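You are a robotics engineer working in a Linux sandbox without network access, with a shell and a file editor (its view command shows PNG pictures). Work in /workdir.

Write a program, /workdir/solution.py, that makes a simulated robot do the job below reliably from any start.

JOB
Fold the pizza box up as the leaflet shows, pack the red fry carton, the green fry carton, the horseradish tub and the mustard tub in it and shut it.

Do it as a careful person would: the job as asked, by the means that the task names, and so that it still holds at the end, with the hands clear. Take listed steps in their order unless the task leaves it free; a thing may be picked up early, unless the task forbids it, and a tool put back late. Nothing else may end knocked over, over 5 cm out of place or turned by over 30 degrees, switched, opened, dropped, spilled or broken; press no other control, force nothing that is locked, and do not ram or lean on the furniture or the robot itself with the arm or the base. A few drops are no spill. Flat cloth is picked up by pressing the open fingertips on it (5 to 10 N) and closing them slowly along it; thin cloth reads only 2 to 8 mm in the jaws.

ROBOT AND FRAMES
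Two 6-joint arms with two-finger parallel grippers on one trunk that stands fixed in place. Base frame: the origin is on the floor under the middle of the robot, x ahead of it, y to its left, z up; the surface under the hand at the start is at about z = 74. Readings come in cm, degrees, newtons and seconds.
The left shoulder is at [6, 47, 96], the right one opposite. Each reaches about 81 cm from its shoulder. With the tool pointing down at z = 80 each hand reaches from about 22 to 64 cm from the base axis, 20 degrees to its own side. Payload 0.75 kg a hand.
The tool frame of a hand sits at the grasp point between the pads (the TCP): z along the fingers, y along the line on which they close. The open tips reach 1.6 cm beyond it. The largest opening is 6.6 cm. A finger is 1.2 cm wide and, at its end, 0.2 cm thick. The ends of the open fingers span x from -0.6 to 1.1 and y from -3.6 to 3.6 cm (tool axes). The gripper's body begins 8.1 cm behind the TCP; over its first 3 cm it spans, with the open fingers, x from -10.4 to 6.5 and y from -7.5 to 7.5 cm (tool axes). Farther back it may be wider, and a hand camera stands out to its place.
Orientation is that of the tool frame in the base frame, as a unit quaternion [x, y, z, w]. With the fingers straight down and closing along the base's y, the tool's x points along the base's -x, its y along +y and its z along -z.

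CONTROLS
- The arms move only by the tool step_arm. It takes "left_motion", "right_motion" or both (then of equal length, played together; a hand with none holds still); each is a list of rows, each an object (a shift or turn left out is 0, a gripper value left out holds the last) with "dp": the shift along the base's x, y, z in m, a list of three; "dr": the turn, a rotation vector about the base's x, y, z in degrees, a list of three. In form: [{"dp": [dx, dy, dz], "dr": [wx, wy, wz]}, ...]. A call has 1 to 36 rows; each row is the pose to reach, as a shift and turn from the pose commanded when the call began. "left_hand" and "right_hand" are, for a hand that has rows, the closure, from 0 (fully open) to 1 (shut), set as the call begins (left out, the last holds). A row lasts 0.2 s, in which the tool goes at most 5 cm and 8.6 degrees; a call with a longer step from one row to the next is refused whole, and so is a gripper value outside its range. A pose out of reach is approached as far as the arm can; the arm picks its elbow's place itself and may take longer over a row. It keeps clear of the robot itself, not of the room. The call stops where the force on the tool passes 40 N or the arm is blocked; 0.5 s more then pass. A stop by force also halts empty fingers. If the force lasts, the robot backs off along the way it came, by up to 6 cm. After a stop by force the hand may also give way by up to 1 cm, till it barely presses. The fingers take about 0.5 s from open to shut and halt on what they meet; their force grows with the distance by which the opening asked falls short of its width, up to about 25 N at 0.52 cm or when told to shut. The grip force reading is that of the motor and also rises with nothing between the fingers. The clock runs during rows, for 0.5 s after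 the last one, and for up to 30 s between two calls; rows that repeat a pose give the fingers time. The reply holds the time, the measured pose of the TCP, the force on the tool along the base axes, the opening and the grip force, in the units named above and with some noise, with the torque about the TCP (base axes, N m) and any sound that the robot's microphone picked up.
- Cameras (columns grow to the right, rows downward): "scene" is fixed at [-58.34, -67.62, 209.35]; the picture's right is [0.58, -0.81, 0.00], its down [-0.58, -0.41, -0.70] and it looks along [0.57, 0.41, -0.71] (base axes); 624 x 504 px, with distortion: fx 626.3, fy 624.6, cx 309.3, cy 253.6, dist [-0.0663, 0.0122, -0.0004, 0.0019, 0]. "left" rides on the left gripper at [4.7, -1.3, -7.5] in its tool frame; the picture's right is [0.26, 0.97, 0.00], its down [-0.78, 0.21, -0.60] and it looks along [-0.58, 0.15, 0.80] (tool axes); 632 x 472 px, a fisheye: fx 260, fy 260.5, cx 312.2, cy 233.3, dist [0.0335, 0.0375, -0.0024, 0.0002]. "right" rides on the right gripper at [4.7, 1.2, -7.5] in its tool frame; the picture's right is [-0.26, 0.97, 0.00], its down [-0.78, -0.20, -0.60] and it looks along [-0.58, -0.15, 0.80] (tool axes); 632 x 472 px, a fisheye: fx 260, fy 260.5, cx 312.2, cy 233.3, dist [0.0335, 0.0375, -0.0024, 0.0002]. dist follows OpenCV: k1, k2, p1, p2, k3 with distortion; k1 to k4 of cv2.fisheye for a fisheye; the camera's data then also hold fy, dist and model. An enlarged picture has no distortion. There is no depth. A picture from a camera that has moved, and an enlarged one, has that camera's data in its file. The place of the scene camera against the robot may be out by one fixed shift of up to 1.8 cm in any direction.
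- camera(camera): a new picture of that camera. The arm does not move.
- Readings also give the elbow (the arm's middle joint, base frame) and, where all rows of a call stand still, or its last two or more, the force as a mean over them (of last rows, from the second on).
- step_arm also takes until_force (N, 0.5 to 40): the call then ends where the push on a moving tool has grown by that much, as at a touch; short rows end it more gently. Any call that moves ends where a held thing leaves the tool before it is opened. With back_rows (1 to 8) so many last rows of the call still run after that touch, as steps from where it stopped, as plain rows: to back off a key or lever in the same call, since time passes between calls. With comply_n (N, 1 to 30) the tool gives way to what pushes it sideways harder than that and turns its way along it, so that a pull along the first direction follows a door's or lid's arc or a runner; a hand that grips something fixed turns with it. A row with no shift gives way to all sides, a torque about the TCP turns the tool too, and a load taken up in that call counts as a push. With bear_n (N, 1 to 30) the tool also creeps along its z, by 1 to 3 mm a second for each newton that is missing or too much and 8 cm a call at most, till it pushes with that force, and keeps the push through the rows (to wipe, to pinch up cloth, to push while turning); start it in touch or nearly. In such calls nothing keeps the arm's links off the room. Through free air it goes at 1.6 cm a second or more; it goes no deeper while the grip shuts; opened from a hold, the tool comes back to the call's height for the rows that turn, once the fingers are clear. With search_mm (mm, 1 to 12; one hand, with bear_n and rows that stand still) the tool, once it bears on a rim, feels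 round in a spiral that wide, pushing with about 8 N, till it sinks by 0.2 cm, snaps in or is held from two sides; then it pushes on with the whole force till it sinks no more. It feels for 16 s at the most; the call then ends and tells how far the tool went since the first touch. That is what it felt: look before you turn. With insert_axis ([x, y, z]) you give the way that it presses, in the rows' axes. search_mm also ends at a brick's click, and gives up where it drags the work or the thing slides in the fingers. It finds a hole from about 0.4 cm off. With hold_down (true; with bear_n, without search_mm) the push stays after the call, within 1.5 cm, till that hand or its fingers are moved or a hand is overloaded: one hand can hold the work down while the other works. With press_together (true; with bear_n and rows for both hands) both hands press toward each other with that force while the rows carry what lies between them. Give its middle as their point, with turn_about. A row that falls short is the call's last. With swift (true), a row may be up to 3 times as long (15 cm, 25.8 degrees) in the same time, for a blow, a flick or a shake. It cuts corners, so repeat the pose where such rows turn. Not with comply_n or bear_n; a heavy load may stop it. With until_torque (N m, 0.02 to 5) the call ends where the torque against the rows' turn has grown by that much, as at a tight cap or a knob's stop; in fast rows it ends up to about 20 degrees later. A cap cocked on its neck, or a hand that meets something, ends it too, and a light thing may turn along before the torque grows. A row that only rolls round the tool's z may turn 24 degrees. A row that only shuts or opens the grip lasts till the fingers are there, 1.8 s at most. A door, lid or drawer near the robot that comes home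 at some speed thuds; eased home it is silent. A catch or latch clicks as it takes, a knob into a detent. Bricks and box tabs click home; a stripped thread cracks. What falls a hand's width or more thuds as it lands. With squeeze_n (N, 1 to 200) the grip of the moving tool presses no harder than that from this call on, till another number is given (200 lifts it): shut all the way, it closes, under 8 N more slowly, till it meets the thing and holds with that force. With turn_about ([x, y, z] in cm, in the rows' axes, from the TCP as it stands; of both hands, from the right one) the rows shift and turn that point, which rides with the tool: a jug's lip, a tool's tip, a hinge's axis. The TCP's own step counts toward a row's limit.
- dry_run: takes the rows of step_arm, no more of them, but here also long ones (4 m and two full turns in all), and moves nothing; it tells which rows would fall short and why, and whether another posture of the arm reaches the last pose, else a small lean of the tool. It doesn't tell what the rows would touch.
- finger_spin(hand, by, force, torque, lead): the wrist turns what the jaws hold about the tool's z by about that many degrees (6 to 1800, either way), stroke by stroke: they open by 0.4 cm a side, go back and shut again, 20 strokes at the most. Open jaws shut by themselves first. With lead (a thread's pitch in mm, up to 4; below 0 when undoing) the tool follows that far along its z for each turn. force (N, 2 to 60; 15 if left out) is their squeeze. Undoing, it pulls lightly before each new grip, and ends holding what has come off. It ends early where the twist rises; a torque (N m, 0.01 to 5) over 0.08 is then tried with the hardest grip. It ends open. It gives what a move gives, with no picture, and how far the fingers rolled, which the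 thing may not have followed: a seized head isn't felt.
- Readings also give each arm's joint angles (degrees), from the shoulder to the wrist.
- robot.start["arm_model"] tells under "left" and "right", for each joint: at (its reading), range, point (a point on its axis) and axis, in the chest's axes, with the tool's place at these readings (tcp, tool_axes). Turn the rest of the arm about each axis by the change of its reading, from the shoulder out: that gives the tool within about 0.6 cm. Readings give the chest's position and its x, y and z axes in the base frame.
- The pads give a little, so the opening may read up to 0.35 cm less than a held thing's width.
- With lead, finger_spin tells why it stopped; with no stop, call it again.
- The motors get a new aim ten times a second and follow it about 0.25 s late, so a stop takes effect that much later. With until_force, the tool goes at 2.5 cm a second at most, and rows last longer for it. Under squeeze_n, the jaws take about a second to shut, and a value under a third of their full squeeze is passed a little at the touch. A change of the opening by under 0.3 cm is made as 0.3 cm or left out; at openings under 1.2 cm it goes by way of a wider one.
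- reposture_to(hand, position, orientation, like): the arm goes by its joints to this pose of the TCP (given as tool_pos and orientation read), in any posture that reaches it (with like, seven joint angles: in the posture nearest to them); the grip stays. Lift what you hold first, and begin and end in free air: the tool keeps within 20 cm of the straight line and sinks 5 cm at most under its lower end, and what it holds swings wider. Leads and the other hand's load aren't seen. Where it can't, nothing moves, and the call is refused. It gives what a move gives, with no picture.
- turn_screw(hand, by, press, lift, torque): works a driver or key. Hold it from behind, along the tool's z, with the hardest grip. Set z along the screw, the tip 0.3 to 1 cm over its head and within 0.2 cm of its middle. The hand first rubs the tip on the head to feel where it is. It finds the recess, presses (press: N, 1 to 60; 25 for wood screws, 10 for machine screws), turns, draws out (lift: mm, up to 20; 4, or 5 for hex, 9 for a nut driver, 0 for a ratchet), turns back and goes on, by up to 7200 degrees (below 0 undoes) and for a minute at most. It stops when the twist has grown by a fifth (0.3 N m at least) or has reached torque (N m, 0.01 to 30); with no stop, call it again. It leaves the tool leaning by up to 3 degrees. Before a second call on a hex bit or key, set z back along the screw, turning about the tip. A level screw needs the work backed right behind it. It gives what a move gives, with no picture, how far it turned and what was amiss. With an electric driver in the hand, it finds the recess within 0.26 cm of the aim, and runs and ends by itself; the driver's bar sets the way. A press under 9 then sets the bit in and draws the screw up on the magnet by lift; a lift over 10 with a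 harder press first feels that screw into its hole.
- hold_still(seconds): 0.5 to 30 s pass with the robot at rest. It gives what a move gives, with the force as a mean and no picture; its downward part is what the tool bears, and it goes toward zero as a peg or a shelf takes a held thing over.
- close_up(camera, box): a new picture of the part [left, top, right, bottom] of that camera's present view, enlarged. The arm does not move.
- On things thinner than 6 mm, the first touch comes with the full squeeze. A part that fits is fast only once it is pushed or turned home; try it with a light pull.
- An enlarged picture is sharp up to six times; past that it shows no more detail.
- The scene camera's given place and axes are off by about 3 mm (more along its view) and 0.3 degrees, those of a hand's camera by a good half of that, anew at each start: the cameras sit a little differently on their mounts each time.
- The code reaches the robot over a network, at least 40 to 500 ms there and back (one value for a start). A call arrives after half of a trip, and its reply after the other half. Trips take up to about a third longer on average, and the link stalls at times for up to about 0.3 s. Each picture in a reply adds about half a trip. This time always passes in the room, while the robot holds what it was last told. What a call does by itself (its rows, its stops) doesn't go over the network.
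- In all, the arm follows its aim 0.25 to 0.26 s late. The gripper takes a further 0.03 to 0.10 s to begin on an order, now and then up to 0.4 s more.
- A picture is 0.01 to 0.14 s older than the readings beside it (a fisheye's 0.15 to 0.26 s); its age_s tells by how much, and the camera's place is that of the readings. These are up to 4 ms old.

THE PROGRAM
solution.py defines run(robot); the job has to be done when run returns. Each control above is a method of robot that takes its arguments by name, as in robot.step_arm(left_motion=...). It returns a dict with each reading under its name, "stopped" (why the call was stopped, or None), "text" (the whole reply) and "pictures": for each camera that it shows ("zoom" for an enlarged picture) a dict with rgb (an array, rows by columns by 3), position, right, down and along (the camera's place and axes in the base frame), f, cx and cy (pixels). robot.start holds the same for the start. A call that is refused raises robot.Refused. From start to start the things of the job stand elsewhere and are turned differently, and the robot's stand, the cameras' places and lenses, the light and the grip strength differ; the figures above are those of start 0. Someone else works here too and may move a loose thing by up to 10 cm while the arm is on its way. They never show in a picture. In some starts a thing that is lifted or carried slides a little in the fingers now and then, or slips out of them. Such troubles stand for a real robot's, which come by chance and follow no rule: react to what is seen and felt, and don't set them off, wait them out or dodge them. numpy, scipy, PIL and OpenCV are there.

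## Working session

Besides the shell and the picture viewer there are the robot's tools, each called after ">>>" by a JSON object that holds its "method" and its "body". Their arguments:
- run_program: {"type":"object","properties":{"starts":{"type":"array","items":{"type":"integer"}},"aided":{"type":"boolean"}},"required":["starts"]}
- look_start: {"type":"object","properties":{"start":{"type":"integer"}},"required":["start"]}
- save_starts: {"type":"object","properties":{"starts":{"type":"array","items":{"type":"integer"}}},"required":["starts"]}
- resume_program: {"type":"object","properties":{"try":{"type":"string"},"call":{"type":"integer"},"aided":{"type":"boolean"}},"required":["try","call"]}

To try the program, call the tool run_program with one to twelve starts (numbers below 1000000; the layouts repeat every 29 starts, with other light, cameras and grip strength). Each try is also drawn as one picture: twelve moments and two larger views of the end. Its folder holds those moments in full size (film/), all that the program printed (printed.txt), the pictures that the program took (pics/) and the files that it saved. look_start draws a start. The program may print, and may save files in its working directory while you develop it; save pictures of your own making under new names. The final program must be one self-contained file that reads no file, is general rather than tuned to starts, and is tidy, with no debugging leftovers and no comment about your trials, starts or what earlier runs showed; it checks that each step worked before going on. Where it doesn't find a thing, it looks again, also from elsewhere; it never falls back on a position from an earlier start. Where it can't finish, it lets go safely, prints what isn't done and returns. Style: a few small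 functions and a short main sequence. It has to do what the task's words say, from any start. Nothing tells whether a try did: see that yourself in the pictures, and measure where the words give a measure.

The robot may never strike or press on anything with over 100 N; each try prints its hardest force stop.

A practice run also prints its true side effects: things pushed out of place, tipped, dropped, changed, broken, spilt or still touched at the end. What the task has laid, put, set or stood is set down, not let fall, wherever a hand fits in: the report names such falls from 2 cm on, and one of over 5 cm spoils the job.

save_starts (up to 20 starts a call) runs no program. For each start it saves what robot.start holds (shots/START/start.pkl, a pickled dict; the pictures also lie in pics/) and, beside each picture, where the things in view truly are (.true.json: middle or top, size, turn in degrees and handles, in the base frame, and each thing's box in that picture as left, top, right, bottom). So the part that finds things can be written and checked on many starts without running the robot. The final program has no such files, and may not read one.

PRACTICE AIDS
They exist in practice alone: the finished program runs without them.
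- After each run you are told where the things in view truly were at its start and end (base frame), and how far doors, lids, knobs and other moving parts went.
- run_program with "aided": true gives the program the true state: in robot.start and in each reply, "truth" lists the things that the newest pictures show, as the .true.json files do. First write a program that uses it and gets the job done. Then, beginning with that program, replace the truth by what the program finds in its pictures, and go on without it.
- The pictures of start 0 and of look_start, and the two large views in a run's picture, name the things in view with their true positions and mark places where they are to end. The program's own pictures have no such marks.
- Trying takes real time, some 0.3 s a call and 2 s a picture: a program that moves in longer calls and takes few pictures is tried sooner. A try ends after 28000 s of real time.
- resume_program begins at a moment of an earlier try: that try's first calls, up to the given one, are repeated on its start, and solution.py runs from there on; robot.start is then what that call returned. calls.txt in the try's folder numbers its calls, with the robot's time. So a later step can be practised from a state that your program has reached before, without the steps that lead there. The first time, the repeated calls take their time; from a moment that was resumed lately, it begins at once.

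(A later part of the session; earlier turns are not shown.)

>>> {"method": "run_program", "body": {"starts": [11,14,16,18,20,21,22,23,25,26,27,28], "aided": true}}

```text
start 11: the program ran to its end; ended at 1195 s after 658 calls; force stops 2, the hardest at 42 N; side effects: none; picture: runs/078_start11/film.png
truly, at the start (base frame, cm): pizza box middle [44.0, 13.5, 74.1], turned 177.0 degrees; red fry carton middle [42.1, -33.1, 75.2], turned 29.0 degrees; pizza box inside top [44.0, 13.3, 74.3], turned 177.0 degrees; green fry carton middle [70.3, -29.5, 75.2], turned -51.0 degrees; horseradish tub middle [40.6, 45.8, 75.3], turned 60.0 degrees; mustard tub middle [52.9, 41.2, 75.3], turned -7.0 degrees; pizza box right front ear middle [32.8, 26.2, 74.1], turned to -0.0 degrees (shut 90.0, open 0.0); pizza box right side middle [32.2, 14.0, 74.1], turned to 0.0 degrees (shut 90.0, open 0.0); pizza box front wall middle [44.6, 25.8, 74.1], turned to -0.0 degrees (shut 90.0, open 0.0); pizza box wall top middle [44.7, 28.8, 74.1], turned to -0.0 degrees (shut 90.0, open 0.0); pizza box inner wall middle [44.9, 31.7, 74.1], turned to -0.0 degrees (shut 90.0, open 0.0); pizza box right lid wing middle [32.2, -10.5, 74.1], turned to 0.0 degrees (shut 90.0, open 0.0); pizza box right back ear middle [31.7, 1.7, 74.1], turned to 0.0 degrees (shut 90.0, open 0.0); pizza box left front ear middle [56.4, 25.2, 74.1], turned to -0.0 degrees (shut 90.0, open 0.0); pizza box left side middle [55.9, 12.9, 74.1], turned to 0.0 degrees (shut 90.0, open 0.0); pizza box lid middle [43.0, -10.6, 74.1], turned to 0.0 degrees (shut 90.0, open 0.0)
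truly, at the end (base frame, cm): pizza box middle [36.4, 5.7, 74.1], turned -173.0 degrees; red fry carton middle [37.2, -0.5, 75.5], turned 97.0 degrees; pizza box inside top [36.4, 5.6, 74.3], turned -173.0 degrees; green fry carton middle [36.7, 4.9, 75.5], turned -83.0 degrees; horseradish tub middle [39.5, 11.0, 75.6], turned 37.0 degrees; mustard tub middle [32.3, 9.9, 75.6], turned -28.0 degrees; pizza box lid flap middle [39.2, -15.7, 92.4], turned to 89.8 degrees (shut 90.0, open 0.0); pizza box right lid wing middle [30.3, -12.8, 84.6], turned to 97.7 degrees (shut 90.0, open 0.0); breaded fry middle [37.3, 56.7, 75.3], turned -93.0 degrees; blue peg tin middle [42.0, -51.0, 75.5], turned -90.0 degrees; pizza box wall top middle [35.2, 15.0, 79.5], turned to 81.2 degrees (shut 90.0, open 0.0); pizza box lid middle [38.9, -13.3, 83.3], turned to 50.3 degrees (shut 90.0, open 0.0); pizza box front wall middle [35.2, 15.3, 76.8], turned to 89.5 degrees (shut 90.0, open 0.0); pizza box inner wall middle [35.3, 14.6, 76.9], turned to 98.0 degrees (shut 90.0, open 0.0); breaded fry middle [37.3, 61.9, 75.3], turned -89.0 degrees; clothes peg middle [41.0, -60.5, 74.5], turned -90.0 degrees
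truly, parts that move: pizza box right front ear turns from 90 (shut) to 0 (open) degrees: -0 at the start, -51.2 to 154.4 on the way, 89.6 at the end; pizza box right side turns from 90 (shut) to 0 (open) degrees: 0 at the start, 0 to 152.6 on the way, 89.7 at the end; pizza box front wall turns from 90 (shut) to 0 (open) degrees: -0 at the start, -0.2 to 90.5 on the way, 89.5 at the end; pizza box wall top turns from 90 (shut) to 0 (open) degrees: -0 at the start, -0.1 to 96.6 on the way, 81.2 at the end; pizza box inner wall turns from 90 (shut) to 0 (open) degrees: -0 at the start, -0 to 110 on the way, 98 at the end; pizza box right lid wing turns from 90 (shut) to 0 (open) degrees: 0 at the start, -0.3 to 172 on the way, 97.7 at the end; pizza box right back ear turns from 90 (shut) to 0 (open) degrees: 0 at the start, -51.1 to 169.1 on the way, 91.3 at the end; pizza box left front ear turns from 90 (shut) to 0 (open) degrees: -0 at the start, -28.2 to 152.6 on the way, 89.6 at the end
Stopped: no posture reaches the work. Not done: shut lid

start 14: the program ran to its end; ended at 1393 s after 702 calls; force stops 3, the hardest at 40 N; side effects: none; picture: runs/078_start14/film.png
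truly, at the start (base frame, cm): pizza box middle [39.5, 9.2, 74.1], turned 158.0 degrees; red fry carton middle [39.3, -31.8, 75.2], turned 99.0 degrees; pizza box inside top [39.5, 9.0, 74.3], turned 158.0 degrees; green fry carton middle [54.0, -30.0, 75.2], turned -122.0 degrees; horseradish tub middle [31.6, 38.3, 75.3], turned -159.0 degrees; mustard tub middle [38.8, 46.3, 75.3], turned -174.0 degrees; pizza box back wall middle [34.9, -2.2, 74.1], turned to -0.0 degrees (shut 90.0, open 0.0); pizza box lid middle [30.4, -13.2, 74.1], turned to 0.0 degrees (shut 90.0, open 0.0); pizza box left lid wing middle [40.3, -17.6, 74.1], turned to 0.0 degrees (shut 90.0, open 0.0); pizza box left back ear middle [45.8, -6.6, 74.1], turned to 0.0 degrees (shut 90.0, open 0.0); pizza box right front ear middle [33.2, 25.0, 74.1], turned to -0.0 degrees (shut 90.0, open 0.0); pizza box inner wall middle [46.4, 26.1, 74.1], turned to -0.0 degrees (shut 90.0, open 0.0); pizza box wall top middle [45.3, 23.4, 74.1], turned to -0.0 degrees (shut 90.0, open 0.0); pizza box front wall middle [44.2, 20.6, 74.1], turned to -0.0 degrees (shut 90.0, open 0.0); pizza box right lid wing middle [20.3, -9.4, 74.1], turned to 0.0 degrees (shut 90.0, open 0.0); pizza box right back ear middle [24.0, 2.3, 74.1], turned to 0.0 degrees (shut 90.0, open 0.0)
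truly, at the end (base frame, cm): pizza box middle [36.3, 2.6, 74.1], turned -174.0 degrees; pizza box inside top [36.3, 2.5, 74.3], turned -174.0 degrees; blue peg tin middle [42.0, -46.0, 75.5], turned -90.0 degrees; clothes peg middle [41.0, -55.5, 74.5], turned -90.0 degrees; pizza box wall top middle [35.4, 11.9, 79.5], turned to 80.3 degrees (shut 90.0, open 0.0); breaded fry middle [37.3, 61.7, 75.3], turned -93.0 degrees; pizza box front wall middle [35.3, 12.3, 76.8], turned to 89.6 degrees (shut 90.0, open 0.0); pizza box inner wall middle [35.4, 11.6, 77.0], turned to 98.8 degrees (shut 90.0, open 0.0); pizza box right back ear middle [31.1, -7.3, 76.8], turned to 89.5 degrees (shut 90.0, open 0.0); breaded fry middle [37.3, 66.9, 75.3], turned -89.0 degrees; pizza box back wall middle [37.3, -7.1, 76.8], turned to 87.8 degrees (shut 90.0, open 0.0); breaded fry middle [50.7, 61.7, 75.3], turned -89.0 degrees; pizza box lid middle [36.4, 1.9, 79.1], turned to 94.3 degrees (shut 90.0, open 0.0); pizza box right side middle [27.2, 1.7, 76.8], turned to 89.6 degrees (shut 90.0, open 0.0); pizza box right lid wing middle [28.0, 1.4, 77.0], turned to 97.9 degrees (shut 90.0, open 0.0); steel fry tray middle [44.0, 69.5, 74.6], turned -90.0 degrees
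truly, parts that move: pizza box back wall turns from 90 (shut) to 0 (open) degrees: -0 at the start, -0 to 90.6 on the way, 87.8 at the end; pizza box lid turns from 90 (shut) to 0 (open) degrees: 0 at the start, -7.4 to 94.3 on the way, 94.3 at the end; pizza box left lid wing turns from 90 (shut) to 0 (open) degrees: 0 at the start, 0 to 172 on the way, 98 at the end; pizza box left back ear turns from 90 (shut) to 0 (open) degrees: 0 at the start, -67.7 to 159.4 on the way, 89.5 at the end; pizza box right front ear turns from 90 (shut) to 0 (open) degrees: -0 at the start, -57 to 150.9 on the way, 89.6 at the end; pizza box inner wall turns from 90 (shut) to 0 (open) degrees: -0 at the start, -0 to 110.3 on the way, 98.8 at the end; pizza box wall top turns from 90 (shut) to 0 (open) degrees: -0 at the start, -0 to 97.4 on the way, 80.3 at the end; pizza box front wall turns from 90 (shut) to 0 (open) degrees: -0 at the start, -0.2 to 90.5 on the way, 89.6 at the end

start 16: the program ran to its end; ended at 1346 s after 651 calls; force stops 2, the hardest at 47 N; side effects: none; picture: runs/078_start16/film.png
truly, at the start (base frame, cm): pizza box middle [47.6, 21.5, 74.1], turned -170.0 degrees; red fry carton middle [38.8, -31.7, 75.2], turned 160.0 degrees; pizza box inside top [47.6, 21.4, 74.3], turned -170.0 degrees; green fry carton middle [63.5, -25.6, 75.2], turned -92.0 degrees; horseradish tub middle [43.5, 48.3, 75.3], turned -44.0 degrees; mustard tub middle [60.5, 47.0, 75.3], turned -104.0 degrees; pizza box front wall middle [45.5, 33.7, 74.1], turned to -0.0 degrees (shut 90.0, open 0.0); pizza box wall top middle [45.0, 36.6, 74.1], turned to -0.0 degrees (shut 90.0, open 0.0); pizza box inner wall middle [44.5, 39.5, 74.1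], turned to -0.0 degrees (shut 90.0, open 0.0); pizza box right front ear middle [33.9, 31.6, 74.1], turned to -0.0 degrees (shut 90.0, open 0.0); pizza box right side middle [35.9, 19.5, 74.1], turned to 0.0 degrees (shut 90.0, open 0.0); pizza box left front ear middle [57.1, 35.6, 74.1], turned to -0.0 degrees (shut 90.0, open 0.0); pizza box right lid wing middle [41.1, -4.4, 74.1], turned to 0.0 degrees (shut 90.0, open 0.0); pizza box left side middle [59.2, 23.5, 74.1], turned to 0.0 degrees (shut 90.0, open 0.0); pizza box right back ear middle [38.0, 7.5, 74.1], turned to 0.0 degrees (shut 90.0, open 0.0); pizza box back wall middle [49.7, 9.4, 74.1], turned to -0.0 degrees (shut 90.0, open 0.0)
truly, at the end (base frame, cm): pizza box middle [35.3, 4.5, 74.1], turned -171.0 degrees; pizza box inside top [35.3, 4.3, 74.3], turned -171.0 degrees; pizza box wall top middle [33.9, 13.7, 79.5], turned to 81.4 degrees (shut 90.0, open 0.0); blue peg tin middle [47.0, -46.0, 75.5], turned -90.0 degrees; pizza box front wall middle [33.8, 14.1, 76.8], turned to 89.5 degrees (shut 90.0, open 0.0); pizza box inner wall middle [33.9, 13.4, 76.9], turned to 97.7 degrees (shut 90.0, open 0.0); pizza box lid flap middle [34.0, 12.9, 77.2], turned to 87.4 degrees (shut 90.0, open 0.0); clothes peg middle [46.0, -55.5, 74.5], turned -90.0 degrees; breaded fry middle [42.3, 61.7, 75.3], turned -93.0 degrees; pizza box right back ear middle [30.6, -5.7, 76.8], turned to 89.5 degrees (shut 90.0, open 0.0); breaded fry middle [42.3, 66.9, 75.3], turned -89.0 degrees; pizza box lid middle [35.4, 3.8, 79.4], turned to 92.3 degrees (shut 90.0, open 0.0); pizza box back wall middle [36.8, -5.2, 76.8], turned to 87.6 degrees (shut 90.0, open 0.0); pizza box right lid wing middle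 [27.1, 2.9, 77.4], turned to 98.1 degrees (shut 90.0, open 0.0); pizza box right side middle [26.3, 3.1, 76.8], turned to 90.0 degrees (shut 90.0, open 0.0); pizza box left lid wing middle [43.7, 5.4, 77.4], turned to 98.1 degrees (shut 90.0, open 0.0)
truly, parts that move: pizza box front wall turns from 90 (shut) to 0 (open) degrees: -0 at the start, -0.2 to 90.1 on the way, 89.5 at the end; pizza box wall top turns from 90 (shut) to 0 (open) degrees: -0 at the start, -0.1 to 96.2 on the way, 81.4 at the end; pizza box inner wall turns from 90 (shut) to 0 (open) degrees: -0 at the start, -0.1 to 110 on the way, 97.7 at the end; pizza box right front ear turns from 90 (shut) to 0 (open) degrees: -0 at the start, -52.9 to 155.4 on the way, 89.6 at the end; pizza box right side turns from 90 (shut) to 0 (open) degrees: 0 at the start, 0 to 153.1 on the way, 90 at the end; pizza box left front ear turns from 90 (shut) to 0 (open) degrees: -0 at the start, -30.7 to 152.8 on the way, 89.6 at the end; pizza box right lid wing turns from 90 (shut) to 0 (open) degrees: 0 at the start, 0 to 172 on the way, 98.1 at the end; pizza box left side turns from 90 (shut) to 0 (open) degrees: 0 at the start, 0 to 147.5 on the way, 89.3 at the end

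start 18: the program ran to its end; ended at 1353 s after 683 calls; force stops 2, the hardest at 40 N; side effects: none; picture: runs/078_start18/film.png
truly, at the start (base frame, cm): pizza box middle [49.1, 20.7, 74.1], turned 165.0 degrees; red fry carton middle [44.9, -29.5, 75.2], turned 64.0 degrees; pizza box inside top [49.1, 20.5, 74.3], turned 165.0 degrees; green fry carton middle [59.1, -28.3, 75.2], turned 139.0 degrees; horseradish tub middle [47.8, 50.2, 75.3], turned -128.0 degrees; mustard tub middle [35.4, 41.0, 75.3], turned -158.0 degrees; pizza box right lid wing middle [32.5, -0.2, 74.1], turned to 0.0 degrees (shut 90.0, open 0.0); pizza box lid middle [43.0, -2.6, 74.1], turned to 0.0 degrees (shut 90.0, open 0.0); pizza box right front ear middle [40.8, 35.5, 74.1], turned to -0.0 degrees (shut 90.0, open 0.0); pizza box right back ear middle [34.6, 11.8, 74.1], turned to 0.0 degrees (shut 90.0, open 0.0); pizza box lid flap middle [40.1, -13.6, 74.1], turned to 0.0 degrees (shut 90.0, open 0.0); pizza box back wall middle [46.0, 8.8, 74.1], turned to -0.0 degrees (shut 90.0, open 0.0); pizza box right side middle [37.7, 23.7, 74.1], turned to 0.0 degrees (shut 90.0, open 0.0); pizza box front wall middle [52.2, 32.6, 74.1], turned to -0.0 degrees (shut 90.0, open 0.0); pizza box wall top middle [53.0, 35.5, 74.1], turned to -0.0 degrees (shut 90.0, open 0.0); pizza box inner wall middle [53.8, 38.4, 74.1], turned to -0.0 degrees (shut 90.0, open 0.0)
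truly, at the end (base frame, cm): pizza box middle [37.4, -19.8, 74.1], turned -169.0 degrees; red fry carton middle [38.4, -24.1, 75.5], turned 100.0 degrees; pizza box inside top [37.5, -20.0, 74.3], turned -169.0 degrees; green fry carton middle [37.4, -18.8, 75.5], turned 100.0 degrees; horseradish tub middle [39.9, -13.0, 75.6], turned -147.0 degrees; mustard tub middle [32.7, -14.3, 75.6], turned 179.0 degrees; pizza box right lid wing middle [31.5, -33.3, 85.3], turned to 99.8 degrees (shut 90.0, open 0.0); pizza box lid flap middle [39.7, -31.5, 95.1], turned to 63.2 degrees (shut 90.0, open 0.0); pizza box lid middle [40.1, -33.8, 85.1], turned to 72.9 degrees (shut 90.0, open 0.0); pizza box right back ear middle [33.0, -29.7, 76.7], turned to 98.8 degrees (shut 90.0, open 0.0); pizza box left lid wing middle [47.8, -30.2, 85.3], turned to 102.1 degrees (shut 90.0, open 0.0); pizza box back wall middle [39.7, -31.8, 75.0], turned to 19.6 degrees (shut 90.0, open 0.0); pizza box right side middle [28.5, -21.5, 76.8], turned to 91.4 degrees (shut 90.0, open 0.0); pizza box left back ear middle [45.2, -27.7, 76.7], turned to 91.3 degrees (shut 90.0, open 0.0); blue peg tin middle [47.0, -46.0, 75.5], turned -90.0 degrees; pizza box wall top middle [35.7, -10.6, 79.5], turned to 81.5 degrees (shut 90.0, open 0.0)
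truly, parts that move: pizza box right lid wing turns from 90 (shut) to 0 (open) degrees: 0 at the start, -0.2 to 172 on the way, 99.8 at the end; pizza box lid turns from 90 (shut) to 0 (open) degrees: 0 at the start, -9 to 122.4 on the way, 72.9 at the end; pizza box right front ear turns from 90 (shut) to 0 (open) degrees: -0 at the start, -51.1 to 154.1 on the way, 89.6 at the end; pizza box right back ear turns from 90 (shut) to 0 (open) degrees: 0 at the start, -51.1 to 170.3 on the way, 98.8 at the end; pizza box lid flap turns from 90 (shut) to 0 (open) degrees: 0 at the start, -20.2 to 114.1 on the way, 63.2 at the end; pizza box back wall turns from 90 (shut) to 0 (open) degrees: -0 at the start, -0 to 90.5 on the way, 19.6 at the end; pizza box right side turns from 90 (shut) to 0 (open) degrees: 0 at the start, 0 to 152.5 on the way, 91.4 at the end; pizza box front wall turns from 90 (shut) to 0 (open) degrees: -0 at the start, -0.2 to 90.5 on the way, 89.5 at the end
Stopped: no posture reaches the work. Not done: shut lid

start 20: the program ran to its end; ended at 912 s after 459 calls; force stops 0; side effects: none; picture: runs/078_start20/film.png
truly, at the start (base frame, cm): pizza box middle [44.0, 14.4, 74.1], turned 145.0 degrees; red fry carton middle [40.8, -30.6, 75.2], turned -1.0 degrees; pizza box inside top [43.9, 14.3, 74.3], turned 145.0 degrees; green fry carton middle [73.3, -28.2, 75.2], turned -147.0 degrees; horseradish tub middle [61.4, 45.5, 75.3], turned -95.0 degrees; mustard tub middle [42.6, 40.3, 75.3], turned -175.0 degrees; pizza box lid middle [30.2, -5.4, 74.1], turned to 0.0 degrees (shut 90.0, open 0.0); pizza box left lid wing middle [38.8, -11.8, 74.1], turned to 0.0 degrees (shut 90.0, open 0.0); pizza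 box back wall middle [36.9, 4.3, 74.1], turned to -0.0 degrees (shut 90.0, open 0.0); pizza box left back ear middle [46.6, -2.4, 74.1], turned to 0.0 degrees (shut 90.0, open 0.0); pizza box lid flap middle [23.7, -14.7, 74.1], turned to 0.0 degrees (shut 90.0, open 0.0); pizza box right lid wing middle [21.1, 0.5, 74.1], turned to 0.0 degrees (shut 90.0, open 0.0); pizza box right side middle [34.3, 21.2, 74.1], turned to 0.0 degrees (shut 90.0, open 0.0); pizza box right back ear middle [27.3, 11.1, 74.1], turned to 0.0 degrees (shut 90.0, open 0.0); pizza box right front ear middle [41.3, 31.2, 74.1], turned to -0.0 degrees (shut 90.0, open 0.0); pizza box front wall middle [51.0, 24.5, 74.1], turned to -0.0 degrees (shut 90.0, open 0.0)
truly, at the end (base frame, cm): pizza box middle [35.9, 4.0, 74.1], turned -174.0 degrees; red fry carton middle [36.5, -1.8, 75.5], turned 97.0 degrees; pizza box inside top [35.9, 3.8, 74.3], turned -174.0 degrees; green fry carton middle [73.3, -28.2, 75.2], turned -147.0 degrees; horseradish tub middle [61.4, 45.5, 75.3], turned -95.0 degrees; mustard tub middle [42.6, 40.3, 75.3], turned -175.0 degrees; pizza box lid flap middle [39.1, -25.5, 88.6], turned to 64.0 degrees (shut 90.0, open 0.0); pizza box right lid wing middle [29.9, -18.0, 83.7], turned to 98.3 degrees (shut 90.0, open 0.0); pizza box lid middle [38.3, -17.9, 81.7], turned to -1.9 degrees (shut 90.0, open 0.0); pizza box wall top middle [34.9, 13.3, 79.5], turned to 81.4 degrees (shut 90.0, open 0.0); breaded fry middle [42.3, 56.7, 75.3], turned -93.0 degrees; pizza box left lid wing middle [46.5, -16.2, 83.7], turned to 98.6 degrees (shut 90.0, open 0.0); blue peg tin middle [47.0, -51.0, 75.5], turned -90.0 degrees; pizza box front wall middle [34.9, 13.6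, 76.8], turned to 89.5 degrees (shut 90.0, open 0.0); pizza box inner wall middle [34.9, 12.9, 76.9], turned to 97.7 degrees (shut 90.0, open 0.0); pizza box left front ear middle [41.1, 14.0, 76.8], turned to 89.6 degrees (shut 90.0, open 0.0)
truly, parts that move: pizza box lid turns from 90 (shut) to 0 (open) degrees: 0 at the start, -7.7 to 0.7 on the way, -1.9 at the end; pizza box left lid wing turns from 90 (shut) to 0 (open) degrees: 0 at the start, 0 to 172 on the way, 98.6 at the end; pizza box back wall turns from 90 (shut) to 0 (open) degrees: -0 at the start, -0 to 90.6 on the way, 32.8 at the end; pizza box left back ear turns from 90 (shut) to 0 (open) degrees: 0 at the start, -65 to 159.6 on the way, 91.9 at the end; pizza box lid flap turns from 90 (shut) to 0 (open) degrees: 0 at the start, -13.7 to 115.3 on the way, 64 at the end; pizza box right lid wing turns from 90 (shut) to 0 (open) degrees: 0 at the start, -0.3 to 172 on the way, 98.3 at the end; pizza box right side turns from 90 (shut) to 0 (open) degrees: 0 at the start, 0 to 153.2 on the way, 89.8 at the end; pizza box right back ear turns from 90 (shut) to 0 (open) degrees: 0 at the start, -53.2 to 168.7 on the way, 95.7 at the end
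Stopped: it did not come right. Not done: pack red fry carton, pack green fry carton, pack horseradish tub, pack mustard tub, shut lid

start 21: the program ran to its end; ended at 1196 s after 655 calls; force stops 0; side effects: none; picture: runs/078_start21/film.png
truly, at the start (base frame, cm): pizza box middle [47.3, 10.6, 74.1], turned -172.0 degrees; red fry carton middle [45.9, -32.2, 75.2], turned 116.0 degrees; pizza box inside top [47.4, 10.4, 74.3], turned -172.0 degrees; green fry carton middle [74.9, -34.6, 75.2], turned 176.0 degrees; horseradish tub middle [33.5, 36.8, 75.3], turned 165.0 degrees; mustard tub middle [62.8, 39.1, 75.3], turned -115.0 degrees; pizza box inner wall middle [44.6, 28.6, 74.1], turned to -0.0 degrees (shut 90.0, open 0.0); pizza box wall top middle [45.1, 25.7, 74.1], turned to -0.0 degrees (shut 90.0, open 0.0); pizza box front wall middle [45.5, 22.8, 74.1], turned to -0.0 degrees (shut 90.0, open 0.0); pizza box right front ear middle [33.9, 21.0, 74.1], turned to -0.0 degrees (shut 90.0, open 0.0); pizza box left front ear middle [57.2, 24.4, 74.1], turned to -0.0 degrees (shut 90.0, open 0.0); pizza box right side middle [35.7, 8.8, 74.1], turned to 0.0 degrees (shut 90.0, open 0.0); pizza box left side middle [59.0, 12.3, 74.1], turned to 0.0 degrees (shut 90.0, open 0.0); pizza box right back ear middle [37.5, -3.3, 74.1], turned to 0.0 degrees (shut 90.0, open 0.0); pizza box right lid wing middle [40.3, -15.2, 74.1], turned to 0.0 degrees (shut 90.0, open 0.0); breaded fry middle [42.3, 56.7, 75.3], turned -93.0 degrees
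truly, at the end (base frame, cm): pizza box middle [35.2, 4.4, 74.1], turned -175.0 degrees; pizza box inside top [35.2, 4.2, 74.3], turned -175.0 degrees; pizza box wall top middle [34.4, 13.7, 79.5], turned to 80.6 degrees (shut 90.0, open 0.0); breaded fry middle [42.3, 56.7, 75.3], turned -93.0 degrees; blue peg tin middle [47.0, -51.0, 75.5], turned -90.0 degrees; pizza box front wall middle [34.4, 14.0, 76.8], turned to 89.5 degrees (shut 90.0, open 0.0); pizza box inner wall middle [34.4, 13.3, 77.0], turned to 98.5 degrees (shut 90.0, open 0.0); pizza box lid flap middle [34.5, 12.9, 76.6], turned to 85.5 degrees (shut 90.0, open 0.0); breaded fry middle [42.3, 61.9, 75.3], turned -89.0 degrees; pizza box right back ear middle [29.8, -5.5, 76.8], turned to 89.5 degrees (shut 90.0, open 0.0); breaded fry middle [42.3, 67.1, 75.3], turned -92.0 degrees; pizza box back wall middle [36.1, -5.3, 76.8], turned to 87.8 degrees (shut 90.0, open 0.0); pizza box lid middle [35.3, 3.7, 79.1], turned to 94.3 degrees (shut 90.0, open 0.0); pizza box right side middle [26.1, 3.6, 76.8], turned to 89.9 degrees (shut 90.0, open 0.0); pizza box right lid wing middle [26.8, 3.2, 77.0], turned to 97.1 degrees (shut 90.0, open 0.0); breaded fry middle [55.7, 56.7, 75.3], turned -89.0 degrees
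truly, parts that move: pizza box inner wall turns from 90 (shut) to 0 (open) degrees: -0 at the start, -0 to 109.8 on the way, 98.5 at the end; pizza box wall top turns from 90 (shut) to 0 (open) degrees: -0 at the start, -0.1 to 96.9 on the way, 80.6 at the end; pizza box front wall turns from 90 (shut) to 0 (open) degrees: -0 at the start, -0.2 to 90.5 on the way, 89.5 at the end; pizza box right front ear turns from 90 (shut) to 0 (open) degrees: -0 at the start, -50.7 to 156.4 on the way, 89.6 at the end; pizza box left front ear turns from 90 (shut) to 0 (open) degrees: -0 at the start, -34.9 to 153.6 on the way, 89.6 at the end; pizza box right side turns from 90 (shut) to 0 (open) degrees: 0 at the start, 0 to 152.4 on the way, 89.9 at the end; pizza box left side turns from 90 (shut) to 0 (open) degrees: 0 at the start, 0 to 148.4 on the way, 89.6 at the end; pizza box right back ear turns from 90 (shut) to 0 (open) degrees: 0 at the start, -50.6 to 172 on the way, 89.5 at the end

start 22: the program ran to its end; ended at 1079 s after 612 calls; force stops 0; side effects: none; picture: runs/078_start22/film.png
truly, at the start (base frame, cm): pizza box middle [50.5, -3.0, 74.1], turned 6.0 degrees; red fry carton middle [39.4, -33.1, 75.2], turned -135.0 degrees; pizza box inside top [50.5, -2.8, 74.3], turned 6.0 degrees; green fry carton middle [59.8, -27.6, 75.2], turned 72.0 degrees; horseradish tub middle [29.2, 39.3, 75.3], turned 91.0 degrees; mustard tub middle [65.6, 38.3, 75.3], turned 5.0 degrees; pizza box left lid wing middle [37.2, 20.2, 74.1], turned to 0.0 degrees (shut 90.0, open 0.0); pizza box left back ear middle [37.5, 7.9, 74.1], turned to 0.0 degrees (shut 90.0, open 0.0); pizza box lid middle [47.9, 21.0, 74.1], turned to 0.0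 degrees (shut 90.0, open 0.0); pizza box back wall middle [49.2, 9.3, 74.1], turned to -0.0 degrees (shut 90.0, open 0.0); pizza box lid flap middle [46.7, 32.3, 74.1], turned to 0.0 degrees (shut 90.0, open 0.0); pizza box left front ear middle [40.1, -16.4, 74.1], turned to -0.0 degrees (shut 90.0, open 0.0); pizza box left side middle [38.8, -4.2, 74.1], turned to 0.0 degrees (shut 90.0, open 0.0); pizza box right lid wing middle [58.6, 22.5, 74.1], turned to 0.0 degrees (shut 90.0, open 0.0); pizza box right back ear middle [60.9, 10.5, 74.1], turned to 0.0 degrees (shut 90.0, open 0.0); pizza box front wall middle [51.9, -15.2, 74.1], turned to -0.0 degrees (shut 90.0, open 0.0)
truly, at the end (base frame, cm): pizza box middle [35.9, -2.9, 74.1], turned -7.0 degrees; pizza box inside top [35.9, -2.7, 74.3], turned -7.0 degrees; blue peg tin middle [42.0, -46.0, 75.5], turned -90.0 degrees; pizza box wall top middle [34.7, -12.2, 79.5], turned to 79.6 degrees (shut 90.0, open 0.0); clothes peg middle [41.0, -55.5, 74.5], turned -90.0 degrees; pizza box front wall middle [34.6, -12.5, 76.8], turned to 89.6 degrees (shut 90.0, open 0.0); breaded fry middle [37.3, 61.7, 75.3], turned -93.0 degrees; pizza box inner wall middle [34.7, -11.8, 77.0], turned to 99.5 degrees (shut 90.0, open 0.0); pizza box lid flap middle [34.8, -11.4, 76.6], turned to 85.7 degrees (shut 90.0, open 0.0); pizza box left back ear middle [30.9, 7.2, 76.8], turned to 89.6 degrees (shut 90.0, open 0.0); breaded fry middle [37.3, 66.9, 75.3], turned -89.0 degrees; pizza box back wall middle [37.1, 6.8, 76.8], turned to 87.9 degrees (shut 90.0, open 0.0); breaded fry middle [50.7, 61.7, 75.3], turned -89.0 degrees; pizza box lid middle [35.9, -2.2, 79.1], turned to 94.1 degrees (shut 90.0, open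 0.0); pizza box left side middle [26.8, -1.7, 76.8], turned to 89.6 degrees (shut 90.0, open 0.0); pizza box left lid wing middle [27.6, -1.4, 77.0], turned to 97.9 degrees (shut 90.0, open 0.0)
truly, parts that move: pizza box left lid wing turns from 90 (shut) to 0 (open) degrees: 0 at the start, -0.2 to 172 on the way, 97.9 at the end; pizza box left back ear turns from 90 (shut) to 0 (open) degrees: 0 at the start, -56 to 168.8 on the way, 89.6 at the end; pizza box lid turns from 90 (shut) to 0 (open) degrees: 0 at the start, -8 to 94.1 on the way, 94.1 at the end; pizza box back wall turns from 90 (shut) to 0 (open) degrees: -0 at the start, -0 to 90.5 on the way, 87.9 at the end; pizza box lid flap turns from 90 (shut) to 0 (open) degrees: 0 at the start, -18.6 to 114.8 on the way, 85.7 at the end; pizza box left front ear turns from 90 (shut) to 0 (open) degrees: -0 at the start, -56.1 to 155.4 on the way, 89.6 at the end; pizza box left side turns from 90 (shut) to 0 (open) degrees: 0 at the start, 0 to 154 on the way, 89.6 at the end; pizza box right lid wing turns from 90 (shut) to 0 (open) degrees: 0 at the start, 0 to 172 on the way, 97.6 at the end

start 23: the program ran to its end; ended at 940 s after 504 calls; force stops 0; side effects: none; picture: runs/078_start23/film.png
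truly, at the start (base frame, cm): pizza box middle [46.6, 18.5, 74.1], turned -173.0 degrees; red fry carton middle [34.1, -27.1, 75.2], turned 51.0 degrees; pizza box inside top [46.6, 18.4, 74.3], turned -173.0 degrees; green fry carton middle [47.9, -28.5, 75.2], turned 21.0 degrees; horseradish tub middle [33.5, 40.8, 75.3], turned -23.0 degrees; mustard tub middle [42.3, 50.4, 75.3], turned 77.0 degrees; pizza box right front ear middle [33.4, 29.3, 74.1], turned to -0.0 degrees (shut 90.0, open 0.0); pizza box right lid wing middle [38.8, -7.0, 74.1], turned to 0.0 degrees (shut 90.0, open 0.0); pizza box right side middle [34.9, 17.1, 74.1], turned to 0.0 degrees (shut 90.0, open 0.0); pizza box right back ear middle [36.3, 5.0, 74.1], turned to 0.0 degrees (shut 90.0, open 0.0); pizza box front wall middle [45.2, 30.8, 74.1], turned to -0.0 degrees (shut 90.0, open 0.0); pizza box wall top middle [44.8, 33.7, 74.1], turned to -0.0 degrees (shut 90.0, open 0.0); pizza box inner wall middle [44.5, 36.7, 74.1], turned to -0.0 degrees (shut 90.0, open 0.0); pizza box lid middle [49.5, -5.4, 74.1], turned to 0.0 degrees (shut 90.0, open 0.0); pizza box back wall middle [48.1, 6.3, 74.1], turned to -0.0 degrees (shut 90.0, open 0.0); pizza box lid flap middle [50.8, -16.7, 74.1], turned to 0.0 degrees (shut 90.0, open 0.0)
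truly, at the end (base frame, cm): pizza box middle [36.2, 3.9, 74.1], turned -170.0 degrees; red fry carton middle [37.5, -2.4, 75.5], turned 99.0 degrees; pizza box inside top [36.3, 3.8, 74.3], turned -170.0 degrees; green fry carton middle [48.2, -34.3, 75.2], turned 101.0 degrees; horseradish tub middle [33.5, 40.8, 75.3], turned -23.0 degrees; mustard tub middle [42.3, 50.4, 75.3], turned 77.0 degrees; pizza box lid flap middle [41.0, -24.7, 89.4], turned to 63.4 degrees (shut 90.0, open 0.0); pizza box right lid wing middle [31.4, -18.0, 84.1], turned to 97.7 degrees (shut 90.0, open 0.0); blue peg tin middle [42.0, -46.0, 75.5], turned -90.0 degrees; pizza box lid middle [39.8, -17.5, 82.2], turned to -0.6 degrees (shut 90.0, open 0.0); pizza box wall top middle [34.7, 13.2, 79.5], turned to 80.3 degrees (shut 90.0, open 0.0); clothes peg middle [41.0, -55.5, 74.5], turned -90.0 degrees; pizza box front wall middle [34.6, 13.5, 76.8], turned to 89.6 degrees (shut 90.0, open 0.0); breaded fry middle [37.3, 61.7, 75.3], turned -93.0 degrees; pizza box inner wall middle [34.8, 12.8, 77.0], turned to 98.8 degrees (shut 90.0, open 0.0); pizza box left lid wing middle [48.0, -15.2, 84.1], turned to 98.1 degrees (shut 90.0, open 0.0)
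truly, parts that move: pizza box right front ear turns from 90 (shut) to 0 (open) degrees: -0 at the start, -57.5 to 150.1 on the way, 89.6 at the end; pizza box right lid wing turns from 90 (shut) to 0 (open) degrees: 0 at the start, 0 to 172 on the way, 97.7 at the end; pizza box right side turns from 90 (shut) to 0 (open) degrees: 0 at the start, 0 to 154.4 on the way, 89.9 at the end; pizza box right back ear turns from 90 (shut) to 0 (open) degrees: 0 at the start, -57.4 to 172 on the way, 90.8 at the end; pizza box front wall turns from 90 (shut) to 0 (open) degrees: -0 at the start, -0.3 to 90.5 on the way, 89.6 at the end; pizza box wall top turns from 90 (shut) to 0 (open) degrees: -0 at the start, -0 to 96.6 on the way, 80.3 at the end; pizza box inner wall turns from 90 (shut) to 0 (open) degrees: -0 at the start, -0 to 108.9 on the way, 98.8 at the end; pizza box lid turns from 90 (shut) to 0 (open) degrees: 0 at the start, -4.1 to 3.8 on the way, -0.6 at the end
Stopped: it did not come right. Not done: pack red fry carton, pack green fry carton, pack horseradish tub, pack mustard tub, shut lid

start 25: the program ran to its end; ended at 1535 s after 736 calls; force stops 7, the hardest at 49 N; side effects: none; picture: runs/078_start25/film.png
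truly, at the start (base frame, cm): pizza box middle [49.3, 20.1, 74.1], turned 177.0 degrees; red fry carton middle [36.4, -27.7, 75.2], turned 134.0 degrees; green fry carton middle [59.5, -25.7, 75.2], turned -178.0 degrees; horseradish tub middle [37.5, 51.4, 75.3], turned 24.0 degrees; mustard tub middle [55.2, 47.5, 75.3], turned -26.0 degrees; pizza box right lid wing middle [37.1, -3.6, 74.1], turned to 0.0 degrees (shut 90.0, open 0.0); pizza box right front ear middle [38.3, 33.1, 74.1], turned to -0.0 degrees (shut 90.0, open 0.0); pizza box right back ear middle [36.8, 8.6, 74.1], turned to 0.0 degrees (shut 90.0, open 0.0); pizza box lid middle [47.9, -3.9, 74.1], turned to 0.0 degrees (shut 90.0, open 0.0); pizza box wall top middle [50.3, 35.4, 74.1], turned to -0.0 degrees (shut 90.0, open 0.0); pizza box inner wall middle [50.4, 38.4, 74.1], turned to -0.0 degrees (shut 90.0, open 0.0); pizza box front wall middle [50.1, 32.5, 74.1], turned to -0.0 degrees (shut 90.0, open 0.0); pizza box lid flap middle [47.2, -15.3, 74.1], turned to 0.0 degrees (shut 90.0, open 0.0); pizza box back wall middle [48.6, 7.8, 74.1], turned to -0.0 degrees (shut 90.0, open 0.0); pizza box right side middle [37.5, 20.9, 74.1], turned to 0.0 degrees (shut 90.0, open 0.0); pizza box left lid wing middle [58.6, -4.9, 74.1], turned to 0.0 degrees (shut 90.0, open 0.0)
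truly, at the end (base frame, cm): pizza box middle [56.8, 5.6, 74.1], turned -170.0 degrees; red fry carton middle [60.1, -4.2, 75.5], turned -68.0 degrees; pizza box inside top [56.8, 5.5, 74.3], turned -170.0 degrees; green fry carton middle [59.4, 6.2, 75.5], turned -64.0 degrees; horseradish tub middle [59.8, 12.5, 75.6], turned 4.0 degrees; mustard tub middle [54.9, 10.0, 75.6], turned -17.0 degrees; blue peg tin middle [42.0, -46.0, 75.5], turned -90.0 degrees; breaded fry middle [37.3, 61.7, 75.3], turned -93.0 degrees; breaded fry middle [37.3, 66.9, 75.3], turned -89.0 degrees; pizza box right lid wing middle [52.3, -16.4, 82.0], turned to 98.3 degrees (shut 90.0, open 0.0); breaded fry middle [50.7, 61.7, 75.3], turned -89.0 degrees; pizza box lid flap middle [61.7, -21.3, 87.8], turned to 89.4 degrees (shut 90.0, open 0.0); breaded fry middle [37.3, 72.1, 75.3], turned -92.0 degrees; pizza box wall top middle [55.2, 14.8, 79.5], turned to 83.0 degrees (shut 90.0, open 0.0); steel fry tray middle [44.0, 69.5, 74.6], turned -90.0 degrees; pizza box front wall middle [55.1, 15.2, 76.8], turned to 89.5 degrees (shut 90.0, open 0.0)
truly, parts that move: pizza box right lid wing turns from 90 (shut) to 0 (open) degrees: 0 at the start, 0 to 172 on the way, 98.3 at the end; pizza box right front ear turns from 90 (shut) to 0 (open) degrees: -0 at the start, -49.8 to 154.3 on the way, 89.6 at the end; pizza box right back ear turns from 90 (shut) to 0 (open) degrees: 0 at the start, -49.7 to 167.5 on the way, 57.2 at the end; pizza box lid turns from 90 (shut) to 0 (open) degrees: 0 at the start, -8.3 to 89.8 on the way, 40.1 at the end; pizza box wall top turns from 90 (shut) to 0 (open) degrees: -0 at the start, -0 to 97.4 on the way, 83 at the end; pizza box inner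 wall turns from 90 (shut) to 0 (open) degrees: -0 at the start, -0 to 109.5 on the way, 96.1 at the end; pizza box front wall turns from 90 (shut) to 0 (open) degrees: -0 at the start, -0.2 to 90.5 on the way, 89.5 at the end; pizza box lid flap turns from 90 (shut) to 0 (open) degrees: 0 at the start, -15.7 to 149.4 on the way, 89.4 at the end
Stopped: the left arm cannot reach [55. 10. 78.]. Not done: shut lid

start 26: the program ran to its end; ended at 27 s after 7 calls; force stops 0; side effects: none; picture: runs/078_start26/film.png
truly, at the start (base frame, cm): pizza box middle [50.2, 28.3, 74.1], turned 168.0 degrees; red fry carton middle [40.7, -23.5, 75.2], turned -37.0 degrees; pizza box inside top [50.1, 28.1, 74.3], turned 168.0 degrees; green fry carton middle [60.0, -25.6, 75.2], turned -115.0 degrees; horseradish tub middle [32.7, 37.6, 75.3], turned -126.0 degrees; mustard tub middle [34.3, 54.8, 75.3], turned -59.0 degrees; pizza box lid flap middle [42.9, -6.4, 74.1], turned to 0.0 degrees (shut 90.0, open 0.0); pizza box right lid wing middle [34.6, 6.5, 74.1], turned to 0.0 degrees (shut 90.0, open 0.0); pizza box lid middle [45.2, 4.7, 74.1], turned to 0.0 degrees (shut 90.0, open 0.0); pizza box right side middle [38.6, 30.7, 74.1], turned to 0.0 degrees (shut 90.0, open 0.0); pizza box right front ear middle [41.1, 42.7, 74.1], turned to -0.0 degrees (shut 90.0, open 0.0); pizza box front wall middle [52.7, 40.4, 74.1], turned to -0.0 degrees (shut 90.0, open 0.0); pizza box wall top middle [53.3, 43.3, 74.1], turned to -0.0 degrees (shut 90.0, open 0.0); pizza box right back ear middle [36.1, 18.7, 74.1], turned to 0.0 degrees (shut 90.0, open 0.0); pizza box left lid wing middle [55.7, 2.1, 74.1], turned to 0.0 degrees (shut 90.0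, open 0.0); pizza box inner wall middle [53.9, 46.2, 74.1], turned to -0.0 degrees (shut 90.0, open 0.0)
truly, at the end (base frame, cm): pizza box middle [50.2, 28.3, 74.1], turned 168.0 degrees; red fry carton middle [40.7, -23.5, 75.2], turned -37.0 degrees; pizza box inside top [50.1, 28.1, 74.3], turned 168.0 degrees; green fry carton middle [60.0, -25.6, 75.2], turned -115.0 degrees; horseradish tub middle [32.7, 37.6, 75.3], turned -126.0 degrees; mustard tub middle [34.3, 54.8, 75.3], turned -59.0 degrees; pizza box right side middle [38.6, 30.7, 74.1], turned to 0.0 degrees (shut 90.0, open 0.0); pizza box right front ear middle [41.1, 42.7, 74.1], turned to -0.0 degrees (shut 90.0, open 0.0); blue peg tin middle [47.0, -41.0, 75.5], turned -90.0 degrees; pizza box right back ear middle [36.1, 18.7, 74.1], turned to 0.0 degrees (shut 90.0, open 0.0); clothes peg middle [46.0, -50.5, 74.5], turned -90.0 degrees; pizza box front wall middle [52.7, 40.4, 74.1], turned to -0.0 degrees (shut 90.0, open 0.0); pizza box wall top middle [53.3, 43.3, 74.1], turned to -0.0 degrees (shut 90.0, open 0.0); pizza box inner wall middle [53.9, 46.2, 74.1], turned to -0.0 degrees (shut 90.0, open 0.0); pizza box back wall middle [47.6, 16.2, 74.1], turned to -0.0 degrees (shut 90.0, open 0.0); breaded fry middle [42.3, 66.7, 75.3], turned -93.0 degrees
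truly, parts that move: pizza box lid flap turns from 90 (shut) to 0 (open) degrees: 0 at the start, 0 to 0 on the way, 0 at the end; pizza box right lid wing turns from 90 (shut) to 0 (open) degrees: 0 at the start, 0 to 0 on the way, 0 at the end; pizza box lid turns from 90 (shut) to 0 (open) degrees: 0 at the start, 0 to 0 on the way, 0 at the end; pizza box right side turns from 90 (shut) to 0 (open) degrees: 0 at the start, 0 to 0 on the way, 0 at the end; pizza box right front ear turns from 90 (shut) to 0 (open) degrees: -0 at the start, -0 to -0 on the way, -0 at the end; pizza box front wall turns from 90 (shut) to 0 (open) degrees: -0 at the start, -0 to -0 on the way, -0 at the end; pizza box wall top turns from 90 (shut) to 0 (open) degrees: -0 at the start, -0 to -0 on the way, -0 at the end; pizza box right back ear turns from 90 (shut) to 0 (open) degrees: 0 at the start, 0 to 0 on the way, 0 at the end
Stopped: the right arm cannot reach [38.  6. 86.]. Not done: the whole job

start 27: the program ran to its end; ended at 1294 s after 680 calls; force stops 2, the hardest at 41 N; side effects: none; picture: runs/078_start27/film.png
truly, at the start (base frame, cm): pizza box middle [41.7, 13.2, 74.1], turned 170.0 degrees; red fry carton middle [44.4, -33.1, 75.2], turned 76.0 degrees; pizza box inside top [41.6, 13.0, 74.3], turned 170.0 degrees; green fry carton middle [64.0, -29.4, 75.2], turned -85.0 degrees; horseradish tub middle [48.7, 40.4, 75.3], turned 138.0 degrees; mustard tub middle [58.0, 46.3, 75.3], turned -71.0 degrees; pizza box lid middle [37.3, -10.5, 74.1], turned to 0.0 degrees (shut 90.0, open 0.0); pizza box right lid wing middle [26.6, -8.9, 74.1], turned to 0.0 degrees (shut 90.0, open 0.0); pizza box wall top middle [44.4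, 28.3, 74.1], turned to -0.0 degrees (shut 90.0, open 0.0); pizza box inner wall middle [44.9, 31.2, 74.1], turned to -0.0 degrees (shut 90.0, open 0.0); pizza box front wall middle [43.9, 25.3, 74.1], turned to -0.0 degrees (shut 90.0, open 0.0); pizza box right front ear middle [32.3, 27.4, 74.1], turned to -0.0 degrees (shut 90.0, open 0.0); pizza box lid flap middle [35.3, -21.7, 74.1], turned to 0.0 degrees (shut 90.0, open 0.0); pizza box back wall middle [39.4, 1.1, 74.1], turned to -0.0 degrees (shut 90.0, open 0.0); pizza box left lid wing middle [47.9, -12.8, 74.1], turned to 0.0 degrees (shut 90.0, open 0.0); pizza box right back ear middle [27.8, 3.3, 74.1], turned to 0.0 degrees (shut 90.0, open 0.0)
truly, at the end (base frame, cm): pizza box middle [45.5, 0.5, 74.1], turned -170.0 degrees; red fry carton middle [46.4, -3.7, 75.5], turned -80.0 degrees; pizza box inside top [45.5, 0.3, 74.3], turned -170.0 degrees; green fry carton middle [45.6, 1.6, 75.5], turned -80.0 degrees; mustard tub middle [40.9, 6.0, 75.6], turned -91.0 degrees; pizza box right lid wing middle [39.2, -11.5, 85.0], turned to 100.1 degrees (shut 90.0, open 0.0); blue peg tin middle [47.0, -51.0, 75.5], turned -90.0 degrees; breaded fry middle [42.3, 56.7, 75.3], turned -93.0 degrees; pizza box lid middle [47.7, -12.1, 85.1], turned to 80.3 degrees (shut 90.0, open 0.0); breaded fry middle [42.3, 61.9, 75.3], turned -89.0 degrees; pizza box lid flap middle [47.0, -8.1, 94.5], turned to 64.6 degrees (shut 90.0, open 0.0); pizza box wall top middle [43.8, 9.7, 79.5], turned to 81.6 degrees (shut 90.0, open 0.0); pizza box front wall middle [43.7, 10.0, 76.8], turned to 89.5 degrees (shut 90.0, open 0.0); pizza box right back ear middle [41.0, -9.4, 76.7], turned to 99.2 degrees (shut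 90.0, open 0.0); pizza box inner wall middle [43.8, 9.3, 76.9], turned to 97.5 degrees (shut 90.0, open 0.0); breaded fry middle [42.3, 67.1, 75.3], turned -92.0 degrees
truly, parts that move: pizza box lid turns from 90 (shut) to 0 (open) degrees: 0 at the start, -7.5 to 127.9 on the way, 80.3 at the end; pizza box right lid wing turns from 90 (shut) to 0 (open) degrees: 0 at the start, 0 to 172 on the way, 100.1 at the end; pizza box wall top turns from 90 (shut) to 0 (open) degrees: -0 at the start, -0 to 96.5 on the way, 81.6 at the end; pizza box inner wall turns from 90 (shut) to 0 (open) degrees: -0 at the start, -0 to 110.6 on the way, 97.5 at the end; pizza box front wall turns from 90 (shut) to 0 (open) degrees: -0 at the start, -0.2 to 90.5 on the way, 89.5 at the end; pizza box right front ear turns from 90 (shut) to 0 (open) degrees: -0 at the start, -39.9 to 154.9 on the way, 89.6 at the end; pizza box lid flap turns from 90 (shut) to 0 (open) degrees: 0 at the start, -18.1 to 116.2 on the way, 64.6 at the end; pizza box back wall turns from 90 (shut) to 0 (open) degrees: -0 at the start, -0 to 90.6 on the way, 21.4 at the end
Stopped: the work does not stay in its place. Not done: shut lid

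start 28: the program ran to its end; ended at 1257 s after 608 calls; force stops 0; side effects: none; picture: runs/078_start28/film.png
truly, at the start (base frame, cm): pizza box middle [47.3, 15.4, 74.1], turned -177.0 degrees; red fry carton middle [34.5, -25.9, 75.2], turned -176.0 degrees; pizza box inside top [47.3, 15.2, 74.3], turned -177.0 degrees; green fry carton middle [63.9, -30.1, 75.2], turned -131.0 degrees; horseradish tub middle [45.5, 42.0, 75.3], turned -28.0 degrees; mustard tub middle [73.0, 40.5, 75.3], turned -66.0 degrees; pizza box right lid wing middle [37.6, -9.5, 74.1], turned to 0.0 degrees (shut 90.0, open 0.0); pizza box inner wall middle [46.4, 33.6, 74.1], turned to -0.0 degrees (shut 90.0, open 0.0); pizza box wall top middle [46.6, 30.7, 74.1], turned to -0.0 degrees (shut 90.0, open 0.0); pizza box right back ear middle [36.0, 2.6, 74.1], turned to 0.0 degrees (shut 90.0, open 0.0); pizza box front wall middle [46.7, 27.7, 74.1], turned to -0.0 degrees (shut 90.0, open 0.0); pizza box right front ear middle [34.9, 27.1, 74.1], turned to -0.0 degrees (shut 90.0, open 0.0); pizza box lid middle [48.4, -8.7, 74.1], turned to 0.0 degrees (shut 90.0, open 0.0); pizza box back wall middle [47.8, 3.1, 74.1], turned to -0.0 degrees (shut 90.0, open 0.0); pizza box left front ear middle [58.5, 28.2, 74.1], turned to -0.0 degrees (shut 90.0, open 0.0); pizza box lid flap middle [48.9, -20.0, 74.1], turned to 0.0 degrees (shut 90.0, open 0.0)
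truly, at the end (base frame, cm): pizza box middle [35.8, 3.4, 74.1], turned -175.0 degrees; pizza box inside top [35.8, 3.3, 74.3], turned -175.0 degrees; pizza box wall top middle [34.9, 12.8, 79.5], turned to 81.0 degrees (shut 90.0, open 0.0); breaded fry middle [42.3, 56.7, 75.3], turned -93.0 degrees; blue peg tin middle [47.0, -51.0, 75.5], turned -90.0 degrees; pizza box right front ear middle [28.7, 12.2, 76.8], turned to 89.6 degrees (shut 90.0, open 0.0); pizza box front wall middle [34.9, 13.1, 76.8], turned to 89.5 degrees (shut 90.0, open 0.0); pizza box inner wall middle [35.0, 12.4, 76.9], turned to 98.1 degrees (shut 90.0, open 0.0); pizza box lid flap middle [35.0, 11.9, 77.2], turned to 87.4 degrees (shut 90.0, open 0.0); breaded fry middle [42.3, 61.9, 75.3], turned -89.0 degrees; clothes peg middle [46.0, -60.5, 74.5], turned -90.0 degrees; pizza box right back ear middle [30.3, -6.4, 76.8], turned to 89.5 degrees (shut 90.0, open 0.0); pizza box back wall middle [36.6, -6.3, 76.8], turned to 87.7 degrees (shut 90.0, open 0.0); breaded fry middle [42.3, 67.1, 75.3], turned -92.0 degrees; breaded fry middle [55.7, 56.7, 75.3], turned -89.0 degrees; pizza box lid middle [35.8, 2.7, 79.4], turned to 92.3 degrees (shut 90.0, open 0.0)
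truly, parts that move: pizza box right lid wing turns from 90 (shut) to 0 (open) degrees: 0 at the start, -0.6 to 172 on the way, 98.5 at the end; pizza box inner wall turns from 90 (shut) to 0 (open) degrees: -0 at the start, -0 to 110 on the way, 98.1 at the end; pizza box wall top turns from 90 (shut) to 0 (open) degrees: -0 at the start, -0 to 97.4 on the way, 81 at the end; pizza box right back ear turns from 90 (shut) to 0 (open) degrees: 0 at the start, -67.1 to 172 on the way, 89.5 at the end; pizza box front wall turns from 90 (shut) to 0 (open) degrees: -0 at the start, -0.3 to 90.4 on the way, 89.5 at the end; pizza box right front ear turns from 90 (shut) to 0 (open) degrees: -0 at the start, -67.1 to 150.6 on the way, 89.6 at the end; pizza box lid turns from 90 (shut) to 0 (open) degrees: 0 at the start, -8.3 to 92.3 on the way, 92.3 at the end; pizza box back wall turns from 90 (shut) to 0 (open) degrees: -0 at the start, -0 to 90.6 on the way, 87.7 at the end
```

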